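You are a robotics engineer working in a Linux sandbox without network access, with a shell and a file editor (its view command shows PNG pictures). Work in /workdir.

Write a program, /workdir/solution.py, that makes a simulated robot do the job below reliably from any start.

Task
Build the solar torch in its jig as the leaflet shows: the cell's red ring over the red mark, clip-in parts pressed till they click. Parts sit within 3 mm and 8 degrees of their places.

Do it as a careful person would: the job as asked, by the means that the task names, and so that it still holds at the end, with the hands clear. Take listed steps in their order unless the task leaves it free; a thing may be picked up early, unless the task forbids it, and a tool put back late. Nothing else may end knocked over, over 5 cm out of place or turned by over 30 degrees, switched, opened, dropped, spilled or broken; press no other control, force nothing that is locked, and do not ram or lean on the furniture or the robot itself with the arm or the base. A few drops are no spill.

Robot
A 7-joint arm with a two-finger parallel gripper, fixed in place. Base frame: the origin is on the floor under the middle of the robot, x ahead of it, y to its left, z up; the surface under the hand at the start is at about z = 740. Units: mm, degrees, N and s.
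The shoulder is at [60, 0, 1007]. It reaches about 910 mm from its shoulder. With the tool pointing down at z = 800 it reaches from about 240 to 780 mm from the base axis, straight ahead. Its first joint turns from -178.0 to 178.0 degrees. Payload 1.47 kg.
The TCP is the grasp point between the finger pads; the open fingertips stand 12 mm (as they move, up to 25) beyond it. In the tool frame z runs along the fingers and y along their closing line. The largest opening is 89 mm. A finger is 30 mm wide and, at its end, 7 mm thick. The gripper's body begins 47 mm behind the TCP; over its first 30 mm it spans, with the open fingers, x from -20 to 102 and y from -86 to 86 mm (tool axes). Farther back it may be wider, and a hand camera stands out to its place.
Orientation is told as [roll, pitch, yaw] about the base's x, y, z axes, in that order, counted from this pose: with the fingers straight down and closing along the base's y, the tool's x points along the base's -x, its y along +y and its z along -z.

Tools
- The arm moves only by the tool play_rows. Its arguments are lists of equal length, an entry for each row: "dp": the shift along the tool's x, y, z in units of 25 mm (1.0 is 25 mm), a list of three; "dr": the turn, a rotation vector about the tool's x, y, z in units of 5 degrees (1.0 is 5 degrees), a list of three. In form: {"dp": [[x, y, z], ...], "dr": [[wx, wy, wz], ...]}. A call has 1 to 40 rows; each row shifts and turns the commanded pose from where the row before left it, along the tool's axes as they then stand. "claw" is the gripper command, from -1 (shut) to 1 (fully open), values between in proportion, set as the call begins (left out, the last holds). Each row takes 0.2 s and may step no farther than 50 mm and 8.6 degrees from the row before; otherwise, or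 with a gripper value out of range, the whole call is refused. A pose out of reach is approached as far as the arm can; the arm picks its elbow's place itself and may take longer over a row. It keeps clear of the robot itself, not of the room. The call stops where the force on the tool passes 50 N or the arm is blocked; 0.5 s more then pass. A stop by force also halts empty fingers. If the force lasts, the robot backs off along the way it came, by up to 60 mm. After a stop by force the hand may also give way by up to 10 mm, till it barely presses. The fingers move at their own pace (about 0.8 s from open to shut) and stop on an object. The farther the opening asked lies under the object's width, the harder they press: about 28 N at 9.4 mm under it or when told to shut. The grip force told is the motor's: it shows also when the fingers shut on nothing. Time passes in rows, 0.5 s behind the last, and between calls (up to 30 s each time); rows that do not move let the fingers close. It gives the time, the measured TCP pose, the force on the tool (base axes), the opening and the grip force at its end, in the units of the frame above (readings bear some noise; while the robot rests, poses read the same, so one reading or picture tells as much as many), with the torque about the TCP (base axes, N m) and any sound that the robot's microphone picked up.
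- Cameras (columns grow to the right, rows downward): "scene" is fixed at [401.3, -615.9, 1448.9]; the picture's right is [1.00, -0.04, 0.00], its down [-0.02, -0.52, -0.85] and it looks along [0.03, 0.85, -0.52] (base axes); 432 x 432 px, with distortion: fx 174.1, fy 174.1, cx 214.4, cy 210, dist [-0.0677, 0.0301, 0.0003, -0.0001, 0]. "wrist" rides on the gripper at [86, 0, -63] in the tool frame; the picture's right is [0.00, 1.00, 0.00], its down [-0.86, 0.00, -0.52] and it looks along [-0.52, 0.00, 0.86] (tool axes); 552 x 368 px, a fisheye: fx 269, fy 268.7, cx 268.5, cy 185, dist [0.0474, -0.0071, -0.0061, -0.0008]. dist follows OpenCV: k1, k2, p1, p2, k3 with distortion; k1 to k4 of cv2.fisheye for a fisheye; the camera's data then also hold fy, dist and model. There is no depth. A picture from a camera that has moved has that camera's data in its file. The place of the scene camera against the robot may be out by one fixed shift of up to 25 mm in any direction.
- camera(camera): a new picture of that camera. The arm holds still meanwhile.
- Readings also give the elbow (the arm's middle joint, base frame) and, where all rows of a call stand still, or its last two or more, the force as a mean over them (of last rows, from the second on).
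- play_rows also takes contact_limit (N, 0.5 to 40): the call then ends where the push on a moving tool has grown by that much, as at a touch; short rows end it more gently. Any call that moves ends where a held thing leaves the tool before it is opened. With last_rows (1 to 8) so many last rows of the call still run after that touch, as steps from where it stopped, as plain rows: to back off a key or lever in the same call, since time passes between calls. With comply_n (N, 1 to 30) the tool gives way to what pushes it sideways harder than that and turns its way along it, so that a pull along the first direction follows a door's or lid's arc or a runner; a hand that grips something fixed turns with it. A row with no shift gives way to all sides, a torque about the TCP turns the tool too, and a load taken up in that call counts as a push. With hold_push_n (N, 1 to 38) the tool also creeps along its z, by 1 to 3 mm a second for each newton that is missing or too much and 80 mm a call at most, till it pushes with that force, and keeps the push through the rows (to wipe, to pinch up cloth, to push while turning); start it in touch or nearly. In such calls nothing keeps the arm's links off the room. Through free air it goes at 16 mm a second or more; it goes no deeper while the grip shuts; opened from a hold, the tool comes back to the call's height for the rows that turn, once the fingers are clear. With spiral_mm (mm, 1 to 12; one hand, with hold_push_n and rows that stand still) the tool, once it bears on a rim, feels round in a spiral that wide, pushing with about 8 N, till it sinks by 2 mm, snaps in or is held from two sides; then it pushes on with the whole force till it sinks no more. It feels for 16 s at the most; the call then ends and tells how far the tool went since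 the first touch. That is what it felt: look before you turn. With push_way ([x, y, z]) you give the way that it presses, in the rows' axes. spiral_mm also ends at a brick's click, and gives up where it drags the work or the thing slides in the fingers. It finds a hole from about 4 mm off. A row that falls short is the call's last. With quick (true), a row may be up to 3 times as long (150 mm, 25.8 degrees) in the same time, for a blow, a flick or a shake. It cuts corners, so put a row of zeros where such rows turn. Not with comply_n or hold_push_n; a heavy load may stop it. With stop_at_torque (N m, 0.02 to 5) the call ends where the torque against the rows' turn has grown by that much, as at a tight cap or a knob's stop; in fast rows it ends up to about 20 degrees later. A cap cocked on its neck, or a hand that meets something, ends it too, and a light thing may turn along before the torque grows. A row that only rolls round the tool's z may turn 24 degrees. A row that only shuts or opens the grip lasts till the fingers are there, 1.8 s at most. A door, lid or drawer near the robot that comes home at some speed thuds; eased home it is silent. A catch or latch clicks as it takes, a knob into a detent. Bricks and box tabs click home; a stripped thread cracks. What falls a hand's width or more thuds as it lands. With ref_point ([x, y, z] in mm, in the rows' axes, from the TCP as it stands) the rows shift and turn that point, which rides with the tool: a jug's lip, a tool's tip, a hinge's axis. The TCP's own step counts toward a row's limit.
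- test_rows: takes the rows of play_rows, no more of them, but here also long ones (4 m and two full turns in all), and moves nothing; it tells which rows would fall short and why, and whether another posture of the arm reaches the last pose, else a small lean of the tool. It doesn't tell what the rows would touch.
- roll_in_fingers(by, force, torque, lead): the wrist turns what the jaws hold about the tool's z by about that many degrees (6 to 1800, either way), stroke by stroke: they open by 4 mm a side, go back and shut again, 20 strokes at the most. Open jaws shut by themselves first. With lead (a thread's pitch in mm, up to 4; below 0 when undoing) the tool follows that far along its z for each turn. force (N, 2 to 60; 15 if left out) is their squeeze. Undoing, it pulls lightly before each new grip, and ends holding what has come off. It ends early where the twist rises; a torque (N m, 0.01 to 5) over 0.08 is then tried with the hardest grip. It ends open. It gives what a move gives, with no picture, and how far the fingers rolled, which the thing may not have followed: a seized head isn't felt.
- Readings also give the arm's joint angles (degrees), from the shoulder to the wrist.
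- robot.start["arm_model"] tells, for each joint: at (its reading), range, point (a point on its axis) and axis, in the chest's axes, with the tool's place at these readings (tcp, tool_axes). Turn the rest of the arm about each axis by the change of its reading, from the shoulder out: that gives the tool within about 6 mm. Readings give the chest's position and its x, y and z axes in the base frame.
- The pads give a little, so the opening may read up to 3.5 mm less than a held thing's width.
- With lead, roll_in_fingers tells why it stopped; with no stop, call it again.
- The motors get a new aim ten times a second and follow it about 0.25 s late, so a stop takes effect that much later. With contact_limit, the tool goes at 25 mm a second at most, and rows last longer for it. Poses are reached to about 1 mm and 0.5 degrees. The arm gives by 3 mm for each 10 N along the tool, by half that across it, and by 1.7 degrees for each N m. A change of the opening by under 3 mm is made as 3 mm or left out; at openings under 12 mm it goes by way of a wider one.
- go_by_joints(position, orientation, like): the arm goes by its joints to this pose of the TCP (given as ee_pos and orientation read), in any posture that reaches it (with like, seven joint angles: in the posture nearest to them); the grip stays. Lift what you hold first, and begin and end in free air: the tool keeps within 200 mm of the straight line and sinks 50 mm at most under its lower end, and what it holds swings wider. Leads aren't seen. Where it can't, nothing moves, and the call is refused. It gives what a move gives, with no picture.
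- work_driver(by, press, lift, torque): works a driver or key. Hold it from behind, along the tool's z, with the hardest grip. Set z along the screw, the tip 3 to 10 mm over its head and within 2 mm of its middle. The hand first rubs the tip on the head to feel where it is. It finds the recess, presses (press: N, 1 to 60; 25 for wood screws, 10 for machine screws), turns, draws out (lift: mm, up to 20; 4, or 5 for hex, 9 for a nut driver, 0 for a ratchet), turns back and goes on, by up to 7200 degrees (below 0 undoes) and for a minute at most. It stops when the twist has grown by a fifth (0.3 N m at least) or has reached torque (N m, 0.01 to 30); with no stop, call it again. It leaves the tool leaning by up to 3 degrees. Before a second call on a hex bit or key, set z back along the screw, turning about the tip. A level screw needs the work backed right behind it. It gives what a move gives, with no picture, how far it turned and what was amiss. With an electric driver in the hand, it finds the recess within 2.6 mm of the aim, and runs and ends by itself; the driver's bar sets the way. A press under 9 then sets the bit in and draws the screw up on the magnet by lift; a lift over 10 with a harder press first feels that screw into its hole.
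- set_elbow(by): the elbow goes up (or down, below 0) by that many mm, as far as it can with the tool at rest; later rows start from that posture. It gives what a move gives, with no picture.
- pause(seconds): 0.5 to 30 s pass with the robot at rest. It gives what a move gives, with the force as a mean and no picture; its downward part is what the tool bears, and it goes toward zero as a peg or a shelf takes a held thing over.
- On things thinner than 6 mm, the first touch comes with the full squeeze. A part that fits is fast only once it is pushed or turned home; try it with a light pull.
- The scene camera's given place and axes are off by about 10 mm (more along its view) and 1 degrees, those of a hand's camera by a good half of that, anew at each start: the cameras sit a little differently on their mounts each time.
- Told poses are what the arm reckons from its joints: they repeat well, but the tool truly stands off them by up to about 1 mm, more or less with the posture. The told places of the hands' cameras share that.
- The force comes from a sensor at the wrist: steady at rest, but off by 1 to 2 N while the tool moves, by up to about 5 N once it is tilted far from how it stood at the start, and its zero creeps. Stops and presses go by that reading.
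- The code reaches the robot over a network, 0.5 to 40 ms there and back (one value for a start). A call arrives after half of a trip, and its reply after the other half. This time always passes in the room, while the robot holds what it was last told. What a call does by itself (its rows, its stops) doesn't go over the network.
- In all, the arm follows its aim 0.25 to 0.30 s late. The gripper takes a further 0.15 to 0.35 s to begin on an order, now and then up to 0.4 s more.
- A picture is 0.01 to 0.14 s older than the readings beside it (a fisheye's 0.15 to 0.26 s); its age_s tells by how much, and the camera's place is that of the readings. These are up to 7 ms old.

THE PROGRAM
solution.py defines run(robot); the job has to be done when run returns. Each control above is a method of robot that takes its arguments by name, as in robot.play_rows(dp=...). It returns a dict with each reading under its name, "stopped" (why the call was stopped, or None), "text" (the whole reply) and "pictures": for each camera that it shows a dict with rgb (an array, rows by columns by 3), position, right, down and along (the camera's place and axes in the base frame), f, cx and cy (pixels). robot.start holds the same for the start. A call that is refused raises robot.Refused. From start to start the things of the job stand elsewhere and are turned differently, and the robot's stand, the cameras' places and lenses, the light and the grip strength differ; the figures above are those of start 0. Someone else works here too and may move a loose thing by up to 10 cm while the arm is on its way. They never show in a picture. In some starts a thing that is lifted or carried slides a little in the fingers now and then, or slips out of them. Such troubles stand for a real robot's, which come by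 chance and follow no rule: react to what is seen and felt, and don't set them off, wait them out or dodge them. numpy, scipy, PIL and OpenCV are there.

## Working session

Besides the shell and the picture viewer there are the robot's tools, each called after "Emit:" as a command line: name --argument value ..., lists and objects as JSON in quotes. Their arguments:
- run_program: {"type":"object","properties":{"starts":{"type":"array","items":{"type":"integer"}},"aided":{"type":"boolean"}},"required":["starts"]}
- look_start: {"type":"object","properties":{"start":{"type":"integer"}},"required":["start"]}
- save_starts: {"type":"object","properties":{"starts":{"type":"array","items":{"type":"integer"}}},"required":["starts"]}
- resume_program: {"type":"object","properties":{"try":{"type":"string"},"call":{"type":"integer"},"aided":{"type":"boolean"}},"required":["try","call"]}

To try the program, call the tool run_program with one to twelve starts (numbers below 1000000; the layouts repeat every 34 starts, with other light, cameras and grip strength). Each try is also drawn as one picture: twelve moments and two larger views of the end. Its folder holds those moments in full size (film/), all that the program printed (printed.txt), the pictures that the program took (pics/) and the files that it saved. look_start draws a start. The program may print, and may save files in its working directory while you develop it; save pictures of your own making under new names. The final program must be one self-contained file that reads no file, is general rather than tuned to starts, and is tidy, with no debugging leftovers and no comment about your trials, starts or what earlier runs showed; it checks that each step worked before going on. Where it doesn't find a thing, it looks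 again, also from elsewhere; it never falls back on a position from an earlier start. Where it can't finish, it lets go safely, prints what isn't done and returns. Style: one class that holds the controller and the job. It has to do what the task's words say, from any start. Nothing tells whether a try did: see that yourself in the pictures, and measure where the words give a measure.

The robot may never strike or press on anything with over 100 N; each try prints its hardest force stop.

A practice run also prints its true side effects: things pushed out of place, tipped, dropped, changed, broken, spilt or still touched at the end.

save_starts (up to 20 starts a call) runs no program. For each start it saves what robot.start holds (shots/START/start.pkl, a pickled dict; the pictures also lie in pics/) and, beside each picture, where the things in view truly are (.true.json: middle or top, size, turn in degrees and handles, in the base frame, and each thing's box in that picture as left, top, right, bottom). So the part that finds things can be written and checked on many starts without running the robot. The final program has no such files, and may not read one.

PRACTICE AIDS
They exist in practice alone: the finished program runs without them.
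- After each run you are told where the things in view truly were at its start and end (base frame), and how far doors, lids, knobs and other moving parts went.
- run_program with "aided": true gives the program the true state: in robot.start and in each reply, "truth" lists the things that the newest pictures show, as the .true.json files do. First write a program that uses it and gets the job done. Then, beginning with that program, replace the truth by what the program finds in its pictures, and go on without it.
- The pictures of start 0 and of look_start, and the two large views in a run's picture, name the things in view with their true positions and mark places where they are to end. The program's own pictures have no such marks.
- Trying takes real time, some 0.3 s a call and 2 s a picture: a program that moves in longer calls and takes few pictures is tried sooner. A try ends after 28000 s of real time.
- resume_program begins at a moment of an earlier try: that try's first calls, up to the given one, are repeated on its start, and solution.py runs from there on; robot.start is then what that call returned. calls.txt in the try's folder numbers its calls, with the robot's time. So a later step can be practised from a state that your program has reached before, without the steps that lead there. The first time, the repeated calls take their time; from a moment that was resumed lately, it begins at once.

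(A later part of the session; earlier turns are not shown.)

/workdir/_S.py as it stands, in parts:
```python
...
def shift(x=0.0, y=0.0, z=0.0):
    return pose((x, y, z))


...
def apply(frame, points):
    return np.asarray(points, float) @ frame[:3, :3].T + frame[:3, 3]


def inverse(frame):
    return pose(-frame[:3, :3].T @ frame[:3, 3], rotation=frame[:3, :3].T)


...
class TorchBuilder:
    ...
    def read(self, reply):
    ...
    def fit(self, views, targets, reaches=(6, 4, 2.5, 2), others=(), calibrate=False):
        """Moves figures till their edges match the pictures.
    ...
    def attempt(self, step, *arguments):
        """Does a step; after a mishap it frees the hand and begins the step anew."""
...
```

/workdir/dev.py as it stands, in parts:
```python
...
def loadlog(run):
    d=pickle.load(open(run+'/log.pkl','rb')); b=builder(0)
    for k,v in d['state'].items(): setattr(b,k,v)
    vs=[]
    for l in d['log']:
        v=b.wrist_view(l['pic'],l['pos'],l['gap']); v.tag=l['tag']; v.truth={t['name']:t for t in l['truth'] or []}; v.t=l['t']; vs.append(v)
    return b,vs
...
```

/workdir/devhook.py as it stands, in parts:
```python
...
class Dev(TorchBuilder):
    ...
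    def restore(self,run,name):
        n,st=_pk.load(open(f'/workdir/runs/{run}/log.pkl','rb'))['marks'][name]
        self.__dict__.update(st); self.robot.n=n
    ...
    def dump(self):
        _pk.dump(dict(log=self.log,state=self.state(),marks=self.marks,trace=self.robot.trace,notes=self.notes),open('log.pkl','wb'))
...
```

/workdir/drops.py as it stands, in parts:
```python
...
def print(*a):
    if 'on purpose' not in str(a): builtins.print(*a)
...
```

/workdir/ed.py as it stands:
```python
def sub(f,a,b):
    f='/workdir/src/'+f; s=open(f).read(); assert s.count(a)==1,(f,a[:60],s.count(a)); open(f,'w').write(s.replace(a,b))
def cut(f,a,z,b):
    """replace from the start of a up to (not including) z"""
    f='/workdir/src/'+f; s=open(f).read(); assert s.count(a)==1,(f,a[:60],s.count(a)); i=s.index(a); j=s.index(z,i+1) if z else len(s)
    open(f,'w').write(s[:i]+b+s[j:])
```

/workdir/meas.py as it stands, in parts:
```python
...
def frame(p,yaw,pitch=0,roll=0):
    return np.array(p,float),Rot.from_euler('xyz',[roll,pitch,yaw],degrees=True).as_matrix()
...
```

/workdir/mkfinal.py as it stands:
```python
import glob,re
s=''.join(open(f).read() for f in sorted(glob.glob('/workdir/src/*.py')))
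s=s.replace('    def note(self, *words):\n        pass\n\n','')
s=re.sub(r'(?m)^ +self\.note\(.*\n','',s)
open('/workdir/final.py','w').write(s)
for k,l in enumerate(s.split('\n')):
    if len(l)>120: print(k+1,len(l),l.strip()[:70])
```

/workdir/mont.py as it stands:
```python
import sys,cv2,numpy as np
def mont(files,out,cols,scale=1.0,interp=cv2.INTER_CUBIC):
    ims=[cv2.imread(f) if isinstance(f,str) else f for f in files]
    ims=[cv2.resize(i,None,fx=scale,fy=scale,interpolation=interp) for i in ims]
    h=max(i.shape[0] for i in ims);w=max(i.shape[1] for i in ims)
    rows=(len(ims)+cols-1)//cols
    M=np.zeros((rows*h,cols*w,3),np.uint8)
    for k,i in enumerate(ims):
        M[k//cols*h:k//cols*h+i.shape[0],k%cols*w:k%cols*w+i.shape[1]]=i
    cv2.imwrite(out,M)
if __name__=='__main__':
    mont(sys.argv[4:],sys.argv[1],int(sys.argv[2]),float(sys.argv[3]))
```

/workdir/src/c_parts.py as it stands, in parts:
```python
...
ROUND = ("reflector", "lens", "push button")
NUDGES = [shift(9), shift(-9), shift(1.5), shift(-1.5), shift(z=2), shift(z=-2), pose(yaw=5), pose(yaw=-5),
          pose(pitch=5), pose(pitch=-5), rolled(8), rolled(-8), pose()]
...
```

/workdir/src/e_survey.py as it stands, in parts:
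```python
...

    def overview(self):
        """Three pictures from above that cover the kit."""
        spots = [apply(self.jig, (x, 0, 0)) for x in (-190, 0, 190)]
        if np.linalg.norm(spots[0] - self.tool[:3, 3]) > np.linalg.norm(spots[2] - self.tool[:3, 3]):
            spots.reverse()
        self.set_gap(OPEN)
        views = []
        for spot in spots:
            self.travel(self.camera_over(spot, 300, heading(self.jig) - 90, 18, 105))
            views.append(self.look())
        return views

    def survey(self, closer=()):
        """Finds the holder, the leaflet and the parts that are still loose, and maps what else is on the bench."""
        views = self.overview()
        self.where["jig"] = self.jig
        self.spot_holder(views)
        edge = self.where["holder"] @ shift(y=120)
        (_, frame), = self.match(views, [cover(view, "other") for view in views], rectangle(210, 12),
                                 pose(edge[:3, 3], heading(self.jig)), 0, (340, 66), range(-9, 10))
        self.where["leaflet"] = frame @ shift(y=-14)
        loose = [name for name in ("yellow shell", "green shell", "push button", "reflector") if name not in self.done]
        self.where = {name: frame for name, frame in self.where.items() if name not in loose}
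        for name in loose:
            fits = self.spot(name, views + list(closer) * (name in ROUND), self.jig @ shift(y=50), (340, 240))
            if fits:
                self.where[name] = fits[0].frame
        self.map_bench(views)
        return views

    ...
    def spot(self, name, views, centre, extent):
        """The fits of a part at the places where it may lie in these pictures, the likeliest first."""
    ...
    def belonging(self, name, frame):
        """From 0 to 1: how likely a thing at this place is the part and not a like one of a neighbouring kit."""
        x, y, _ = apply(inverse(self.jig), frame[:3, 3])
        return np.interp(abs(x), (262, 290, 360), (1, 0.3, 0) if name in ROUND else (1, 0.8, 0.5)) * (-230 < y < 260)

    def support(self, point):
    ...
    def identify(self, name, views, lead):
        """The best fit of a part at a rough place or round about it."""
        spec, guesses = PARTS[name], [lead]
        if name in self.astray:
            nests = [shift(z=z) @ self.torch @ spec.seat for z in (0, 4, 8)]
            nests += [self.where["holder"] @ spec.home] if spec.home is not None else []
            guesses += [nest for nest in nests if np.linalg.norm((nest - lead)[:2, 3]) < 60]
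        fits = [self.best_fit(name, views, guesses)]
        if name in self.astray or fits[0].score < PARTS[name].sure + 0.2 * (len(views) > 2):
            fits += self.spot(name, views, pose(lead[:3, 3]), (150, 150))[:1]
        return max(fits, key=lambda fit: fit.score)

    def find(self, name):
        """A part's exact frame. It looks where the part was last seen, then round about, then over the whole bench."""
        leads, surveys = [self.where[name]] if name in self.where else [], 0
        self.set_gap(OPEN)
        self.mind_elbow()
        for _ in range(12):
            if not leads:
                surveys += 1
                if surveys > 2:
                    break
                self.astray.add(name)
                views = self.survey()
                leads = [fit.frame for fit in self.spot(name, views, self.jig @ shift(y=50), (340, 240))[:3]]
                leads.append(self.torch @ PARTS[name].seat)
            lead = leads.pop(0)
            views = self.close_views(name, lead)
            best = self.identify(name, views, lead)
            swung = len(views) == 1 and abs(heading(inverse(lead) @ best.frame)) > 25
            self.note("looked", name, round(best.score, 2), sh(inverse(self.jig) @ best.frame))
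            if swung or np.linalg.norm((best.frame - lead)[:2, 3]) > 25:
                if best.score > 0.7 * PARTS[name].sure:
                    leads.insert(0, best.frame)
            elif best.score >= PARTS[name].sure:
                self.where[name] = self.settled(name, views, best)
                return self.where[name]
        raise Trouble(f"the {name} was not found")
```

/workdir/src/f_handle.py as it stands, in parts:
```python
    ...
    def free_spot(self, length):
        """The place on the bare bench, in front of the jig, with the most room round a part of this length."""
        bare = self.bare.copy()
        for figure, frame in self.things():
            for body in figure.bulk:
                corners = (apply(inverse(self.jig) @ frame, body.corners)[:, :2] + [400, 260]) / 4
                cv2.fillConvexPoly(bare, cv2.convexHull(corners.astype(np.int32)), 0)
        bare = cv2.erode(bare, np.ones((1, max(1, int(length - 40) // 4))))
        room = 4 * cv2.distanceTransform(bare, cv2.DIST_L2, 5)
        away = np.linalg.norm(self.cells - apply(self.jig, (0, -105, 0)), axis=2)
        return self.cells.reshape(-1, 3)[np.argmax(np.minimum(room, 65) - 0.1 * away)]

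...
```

View /workdir/v/a.png

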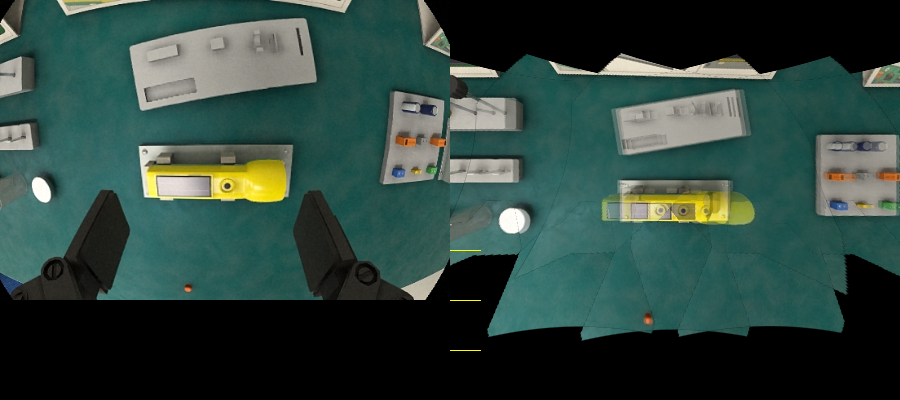

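```bash
cd /workdir && python3 - <<'E'
from ed import *
sub('e_survey.py','''    def overview(self):
        """Three pictures from above that cover the kit."""
        spots = [apply(self.jig, (x, 0, 0)) for x in (-190, 0, 190)]''','''    def overview(self, y=0):
        """Three pictures from above that cover the kit, or the strip of the bench that lies so far behind the jig."""
        spots = [apply(self.jig, (x, y, 0)) for x in (-190, 0, 190)]''')
sub('e_survey.py','''self.spot(name, views + list(closer) * (name in ROUND), self.jig @ shift(y=50), (340, 240))''','''self.spot(name, views + list(closer) * (name in ROUND), self.jig, BENCH)''')
sub('c_parts.py','NUDGES =','BENCH = (360, 310)            # how far from the jig parts are searched for\nNUDGES =')
sub('e_survey.py','''        return np.interp(abs(x), (262, 290, 360), (1, 0.3, 0) if name in ROUND else (1, 0.8, 0.5)) * (-230 < y < 260)
''','''        shares = (1, 0.1, 0) if name == "lens" else (1, 0.3, 0) if name in ROUND else (1, 0.8, 0.5)
        return 1.0 if y < -120 else np.interp(abs(x), (262, 290, 360), shares) * (y < 260)
''')
sub('e_survey.py','''        return max(fits, key=lambda fit: fit.score)

    def find''','''        for fit in fits:
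            fit.score *= self.belonging(name, fit.frame) ** 0.25
        return max(fits, key=lambda fit: fit.score)

    def find''')
sub('e_survey.py','''        leads, surveys = [self.where[name]] if name in self.where else [], 0
''','''        leads = [self.where[name]] if name in self.where else []
        sweeps = [self.survey, partial(self.overview, -130), partial(self.overview, 60)]
''')
sub('e_survey.py','''        for _ in range(12):
            if not leads:
                surveys += 1
                if surveys > 2:
                    break
                self.astray.add(name)
                views = self.survey()
                leads = [fit.frame for fit in self.spot(name, views, self.jig @ shift(y=50), (340, 240))[:3]]
''','''        for _ in range(16):
            if not leads:
                if not sweeps:
                    break
                self.astray.add(name)
                leads = [fit.frame for fit in self.spot(name, sweeps.pop(0)(), self.jig, BENCH)[:3]]
''')
sub('f_handle.py','''        away = np.linalg.norm(self.cells - apply(self.jig, (0, -105, 0)), axis=2)
''','''        away = np.linalg.norm(apply(inverse(self.jig @ shift(y=-105)), self.cells) * [1, 2, 0], axis=2)
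''')
E
python3 mkfinal.py; cat t1.py | head -30; cat > body.py <<'E'
def run(robot):
    b=Dev(robot); b.restore('052_start159','solar panel'); b.read(robot.start); b.aim=b.tool.copy(); b.opening=25; b.snaps=0; b.vacant=[]
    try: b.attempt(b.install,'push button')
    finally: print('\n'.join(b.notes)); b.dump()
E
./build.sh body.py
```

```text
from dev import *
import time
from multiprocessing import Pool
def one(run):
    b,vs=loadlog(run); b.where={}; b.done=[]; b.taken=set(); b.leads={}; b.astray=set()
    k0=[i for i,v in enumerate(vs) if 'calibrate' in v.tag]; k0=k0[0] if k0 else 1
    b.overview=lambda: vs[k0+8:k0+11]
    R={}; sp=b.spot
    def spot(name,*a): R[name]=sp(name,*a); return R[name]
    b.spot=spot
    t0=time.time(); b.survey(vs[k0:k0+8]); dt=time.time()-t0
    o=f"{run[5:]:12s}{dt:3.0f}s"
    for name,tn,off in (('reflector','reflector cup',(-12,0,0)),('push button','push button',(0,0,5))):
        t=[v.truth[tn] for v in vs[:k0+11] if tn in v.truth]
        c=np.array(t[0]['centre']) if t else np.zeros(3)
        o+=f" |{apply(inverse(b.jig),c).round()[:2]} "+' '.join(f"""{np.linalg.norm(apply(f.frame,off)-c):.0f}:{f.score:.2f}/{f.rank:.2f}""" for f in R[name][:2])
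    return o
runs=sorted(glob.glob('runs/01[01]_start*'))+sorted(glob.glob('runs/028*'))[1:]
cv2.setNumThreads(1)
with Pool(2) as p: print('\n'.join(p.map(one,runs)))
```

Emit:
resume_program --try "052_start159" --call 319 --aided true

```text
start 159: the program ran to its end; ended at 725 s after 45 calls; force stops 0; side effects: none; picture: runs/053_start159/film.png
truly, at the start (base frame, mm): green torch shell middle [237.0, -568.0, 751.0], turned -104.0 degrees; switch board middle [24.0, -678.0, 769.0], turned -171.0 degrees; reflector cup middle [109.0, -451.0, 753.0], turned 9.0 degrees; torch lens middle [-85.0, -688.0, 766.0], turned -171.0 degrees; torch cell middle [86.0, -623.0, 758.0], turned 9.0 degrees; yellow torch shell middle [-179.0, -631.0, 753.0], turned 100.0 degrees; narrow solar panel middle [93.0, -669.0, 764.0], turned -171.0 degrees; push button middle [-72.0, -534.0, 753.0], turned -105.0 degrees; blue terminal block middle [-279.0, -502.0, 755.0], turned 180.0 degrees; yellow fuse middle [-329.0, -502.0, 755.0], turned 180.0 degrees; relay middle [-280.0, -557.0, 761.0], turned 180.0 degrees; green terminal block middle [-380.0, -502.0, 755.0], turned 0.0 degrees; grey terminal block middle [-329.0, -557.0, 755.0], turned 180.0 degrees; component holder middle [-330.0, -557.0, 746.0], turned -180.0 degrees; capacitor middle [-280.0, -612.0, 765.0], turned -180.0 degrees; relay middle [-380.0, -557.0, 761.0], turned 0.0 degrees
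truly, at the end (base frame, mm): yellow torch shell middle [27.0, -508.0, 793.0], turned 180.0 degrees; narrow solar panel middle [64.0, -508.0, 799.0], turned 180.0 degrees; push button middle [13.0, -508.0, 802.0], turned -109.0 degrees; torch parts holder middle [16.0, -659.0, 759.0], turned -171.0 degrees; blue terminal block middle [-279.0, -502.0, 755.0], turned 180.0 degrees; relay middle [-280.0, -557.0, 761.0], turned 180.0 degrees; mirror disc middle [336.0, -472.0, 748.0], turned -180.0 degrees; torch leaflet middle [45.0, -847.0, 873.0], turned 179.0 degrees; capacitor middle [-280.0, -612.0, 765.0], turned -180.0 degrees; light bar middle [354.0, -567.0, 769.0], turned -180.0 degrees; thumb bolt middle [351.0, -673.0, 814.0], turned -180.0 degrees; grey terminal block middle [-329.0, -557.0, 755.0], turned 180.0 degrees; component holder middle [-330.0, -557.0, 746.0], turned -180.0 degrees; light bar middle [396.0, -567.0, 769.0], turned -180.0 degrees; capacitor middle [-330.0, -612.0, 765.0], turned 0.0 degrees; lantern globe middle [418.0, -472.0, 777.0], turned 180.0 degrees
317 looked push button 0.93 (-54.3 -232.6 -0.6 y-179.7 p-0.0 r0.0)
321 looked push button 1.0 (-53.6 -232.8 -0.2 y-179.7 p-0.0 r0.0)
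321 grip push button 2.5 0.0 True 13 25 (0.0 0.0 28.6 y-0.0 p-0.0 r180.0) 0
325 last look (-0.1 -0.7 0.0 y0.0 p-0.0 r0.0) 0.83
335 held push button -0.0 0.0 0.65
341 lowered 0 0 (-0.1 0.3 -0.1 y-0.1 p-0.1 r-0.2) 20.6 None
352 top push button 1.0 -0.1 1
356 torch (-0.3 1.3 40.0 y-0.3 p-0.0 r0.0) 0.49
356 seated push button (0.2 -0.5 -0.0 y-0.0 p-0.0 r0.0) 0.87
```

```bash
cd /workdir && cat > t19.py <<'E'
from dev import *
import time
from multiprocessing import Pool
def one(run):
    b,vs=loadlog(run); b.where={}; b.done=[]; b.taken=set(); b.astray=set(); b.vacant=[]
    k0=[i for i,v in enumerate(vs) if 'calibrate' in v.tag][0]
    b.overview=lambda: vs[k0+8:k0+11]
    R={}; sp=b.spot
    def spot(name,*a): R[name]=sp(name,*a); return R[name]
    b.spot=spot; b.survey(vs[k0:k0+8]); o=''
    for name,tn,off in (('reflector','reflector cup',(-12,0,0)),('push button','push button',(0,0,5)),('green shell','green torch shell',(0,0,-11)),('yellow shell','yellow torch shell',(0,0,13))):
        t=[v.truth[tn] for v in vs[:k0+11] if tn in v.truth]; c=np.array(t[-1]['centre']) if t else np.zeros(3)
        E=[np.linalg.norm(apply(f.frame,off)-c) for f in R[name]]; other=[f.rank for f,e in zip(R[name],E) if e>40]
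        if not E or E[0]>12 or (other and other[0]>0.6*R[name][0].rank): o+=f" |{name[:6]} {apply(inverse(b.jig),c).round()[:2]} "+' '.join(f"{e:.0f}:{f.rank:.2f}@{apply(inverse(b.jig),f.frame[:3,3]).round()[:2]}" for f,e in list(zip(R[name],E))[:2])
    return run[5:]+o if o else None
runs=[r for p in sys.argv[1].split(',') for r in sorted(glob.glob(f'runs/{p}*'))]
cv2.setNumThreads(1)
with Pool(2) as p: print(len(runs),'runs\n'+'\n'.join(filter(None,p.map(one,runs,1))))
E
OMP_NUM_THREADS=1 timeout 570 python3 t19.py 049,050,051,052
```

```text
(no output)
```

```bash
cd /workdir && cat > t20.py <<'E'
import cProfile,pstats,sys
sys.argv=['x','zzz']
from dev import *
b,vs=loadlog('runs/052_start159'); b.where={}; b.done=[]; b.taken=set(); b.astray=set(); b.vacant=[]
k0=[i for i,v in enumerate(vs) if 'calibrate' in v.tag][0]; b.overview=lambda: vs[k0+8:k0+11]
cProfile.run('b.survey(vs[k0:k0+8])','p.out'); pstats.Stats('p.out').sort_stats('cumtime').print_stats(9)
E
OMP_NUM_THREADS=1 timeout 300 python3 t20.py | grep -v "^$" | cut -c1-110 | tail -13; pgrep -fa t19 | head -3
```

```text
         3646021 function calls (3645916 primitive calls) in 12.865 seconds
   Ordered by: cumulative time
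   List reduced from 287 to 9 due to restriction <9>
   ncalls  tottime  percall  cumtime  percall filename:lineno(function)
        1    0.000    0.000   12.865   12.865 {built-in method builtins.exec}
        1    0.000    0.000   12.865   12.865 <string>:1(<module>)
        1    0.002    0.002   12.865   12.865 /workdir/_S.py:1080(survey)
        4    0.001    0.000   12.650    3.163 /workdir/_S.py:1138(spot)
       17    0.001    0.000    7.109    0.418 /workdir/_S.py:1178(best_fit)
      155    0.006    0.000    7.108    0.046 /workdir/_S.py:1199(refine)
      156    0.092    0.001    7.103    0.046 /workdir/_S.py:919(fit)
     1662    0.329    0.000    5.737    0.003 /workdir/_S.py:402(trace_edges)
8004/7904    0.002    0.000    4.824    0.001 {built-in method builtins.max}
```

```bash
cd /workdir && free -m | head -2; python3 - <<'E'
s=open('/workdir/t19.py').read()
s=s[:s.index('with Pool(2)')]+'''for r in runs:
    o=one(r)
    if o: print(o,flush=True)
print(len(runs),'runs',flush=True)
'''
open('/workdir/t19.py','w').write(s)
E
(OMP_NUM_THREADS=1 timeout 500 python3 t19.py 049,050,051_start13 > o1.txt 2>&1 &  sleep 3; OMP_NUM_THREADS=1 timeout 500 python3 t19.py 051_start14,052 > o2.txt 2>&1; wait); cat o1.txt o2.txt
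```

```text
               total        used        free      shared  buff/cache   available
Mem:            3984         361        3514          13         333        3623
049_start54 |reflec [-28.  54.] 1:0.63@[-21.  61.] 283:0.39@[195. 233.]
12 runsbash:  9444 Killed                     OMP_NUM_THREADS=1 timeout 500 python3 t19.py 051_start14,052 > o2.txt 2>&1
```

```bash
cd /workdir && ls && cat build.sh && cat mkfinal.py && wc -l src/*.py
```

```text
_S.py
__pycache__
ba.py
body.py
build.sh
col.py
dev.py
devhook.py
devlib.py
drops.py
dropview.py
ed.py
explib.py
final.py
full.py
geo.py
lk.py
meas.py
mkfinal.py
mont.py
notes.py
o1.txt
o2.txt
oor.py
p.out
pics
post.py
refine.py
refl_true.pkl
res.py
runs
shots
show.py
sl.py
solution.py
src
src_bak_033
src_bak_037
src_bak_048
src_bak_051
st.py
st2.py
start0
survey_body.txt
t1.py
t10.py
t11.py
t12.py
t13.py
t14.py
t15.py
t16.py
t17.py
t18.py
t19.py
t2.py
t20.py
t3.py
t4.py
t5.py
t6.py
t7.py
t8.py
t9.py
tr.py
unused.py
v
#!/bin/bash
# dev build: production source (without its run) + hooks + body.py
cd /workdir; cat $(ls src/*.py | grep -v z_run) devhook.py devlib.py ${1:-body.py} > solution.py; python3 -m py_compile solution.py
import glob,re
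s=''.join(open(f).read() for f in sorted(glob.glob('/workdir/src/*.py')))
s=s.replace('    def note(self, *words):\n        pass\n\n','')
s=re.sub(r'(?m)^ +self\.note\(.*\n','',s)
open('/workdir/final.py','w').write(s)
for k,l in enumerate(s.split('\n')):
    if len(l)>120: print(k+1,len(l),l.strip()[:70])
  247 src/a_head.py
  277 src/b_shapes.py
  185 src/c_parts.py
  268 src/d_ctrl.py
  342 src/e_survey.py
  273 src/f_handle.py
  112 src/g_job.py
    4 src/z_run.py
 1708 total
```

```bash
cd /workdir && cat full.py && cat devhook.py | head -120
```

```text
def run(robot):
    b=Dev(robot)
    try: b.build()
    finally: b.dump()


import pickle as _pk, sys as _sys, os as _os
class _Counting:
    def __init__(s,r,n=0): s.r=r; s.n=n; s.start=r.start; s.Refused=r.Refused; s.trace=[]
    def __getattr__(s,k):
        f=getattr(s.r,k)
        def g(**kw):
            d=f(**kw); s.n+=1
            if k!='camera': s.trace.append((s.n,k,{a:b for a,b in kw.items() if a not in('dp','dr')},{a:b for a,b in d.items() if a not in('pictures','truth')}))
            return d
        return g
class Dev(TorchBuilder):
    log=None
    def __init__(self,robot):
        super().__init__(_Counting(robot)); self.log=[]; self.notes=[]; self.truth={}; self.marks={}
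    def look(self):
        d=self.robot.camera(camera="wrist"); p=d["pictures"]["wrist"]
        tag=getattr(self,'tag',None) or '/'.join(_sys._getframe(k).f_code.co_name for k in (2,1))
        self.log.append(dict(tag=tag,pic=p,pos=self.tool[:3,3].copy(),gap=self.gap,truth=d.get('truth'),mount=self.mount.copy(),t=self.reply['time'],n=self.robot.n))
        self.truth={**self.truth,**{t['name']:t for t in d.get('truth') or []}}
        return self.wrist_view(p,self.tool[:3,3],self.gap)
    def state(self):
        import copy
        return copy.deepcopy({k:v for k,v in self.__dict__.items() if k not in('robot','log','marks','reply','views','notes')})
    def mark(self,name):
        self.marks[name]=(self.robot.n,self.state()); print('MARK',name,self.robot.n,'t',self.reply['time'])
    def restore(self,run,name):
        n,st=_pk.load(open(f'/workdir/runs/{run}/log.pkl','rb'))['marks'][name]
        self.__dict__.update(st); self.robot.n=n
    def note(self,*w):
        self.notes.append(f"{self.robot.n} "+' '.join(str(x) for x in w))
    def attempt(self,step,*a):
        def logged(*a):
            try: return step(*a)
            except Trouble as e: self.note('!!',type(e).__name__,e); raise
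        r=super().attempt(logged,*a)
        self.marks[a[0] if a and isinstance(a[0],str) else step.__name__]=(self.robot.n,self.state()); return r
    def say(self,what,ref=None):
        f=self.tool if ref is None else inverse(ref)@self.tool
        y,l=yaw_and_lean(f); extra=[w for w in self.reply['text'].split('\n') if 'heard' in w or 'stopp' in w]
        print(self.robot.n,what,f[:3,3].round(2),'yaw',round(y,2),'lean',l[:2].round(2),'F',(self.force-self.zero).round(1),'gap',self.gap,*extra)
    def dump(self):
        _pk.dump(dict(log=self.log,state=self.state(),marks=self.marks,trace=self.robot.trace,notes=self.notes),open('log.pkl','wb'))
def sh(f): return '(%.1f %.1f %.1f y%.1f p%.1f r%.1f)'%(*f[:3,3],heading(f),-np.degrees(np.arcsin(f[2,0])),np.degrees(np.arctan2(f[2,1],f[2,2])))
np.set_printoptions(suppress=True,precision=2)
```

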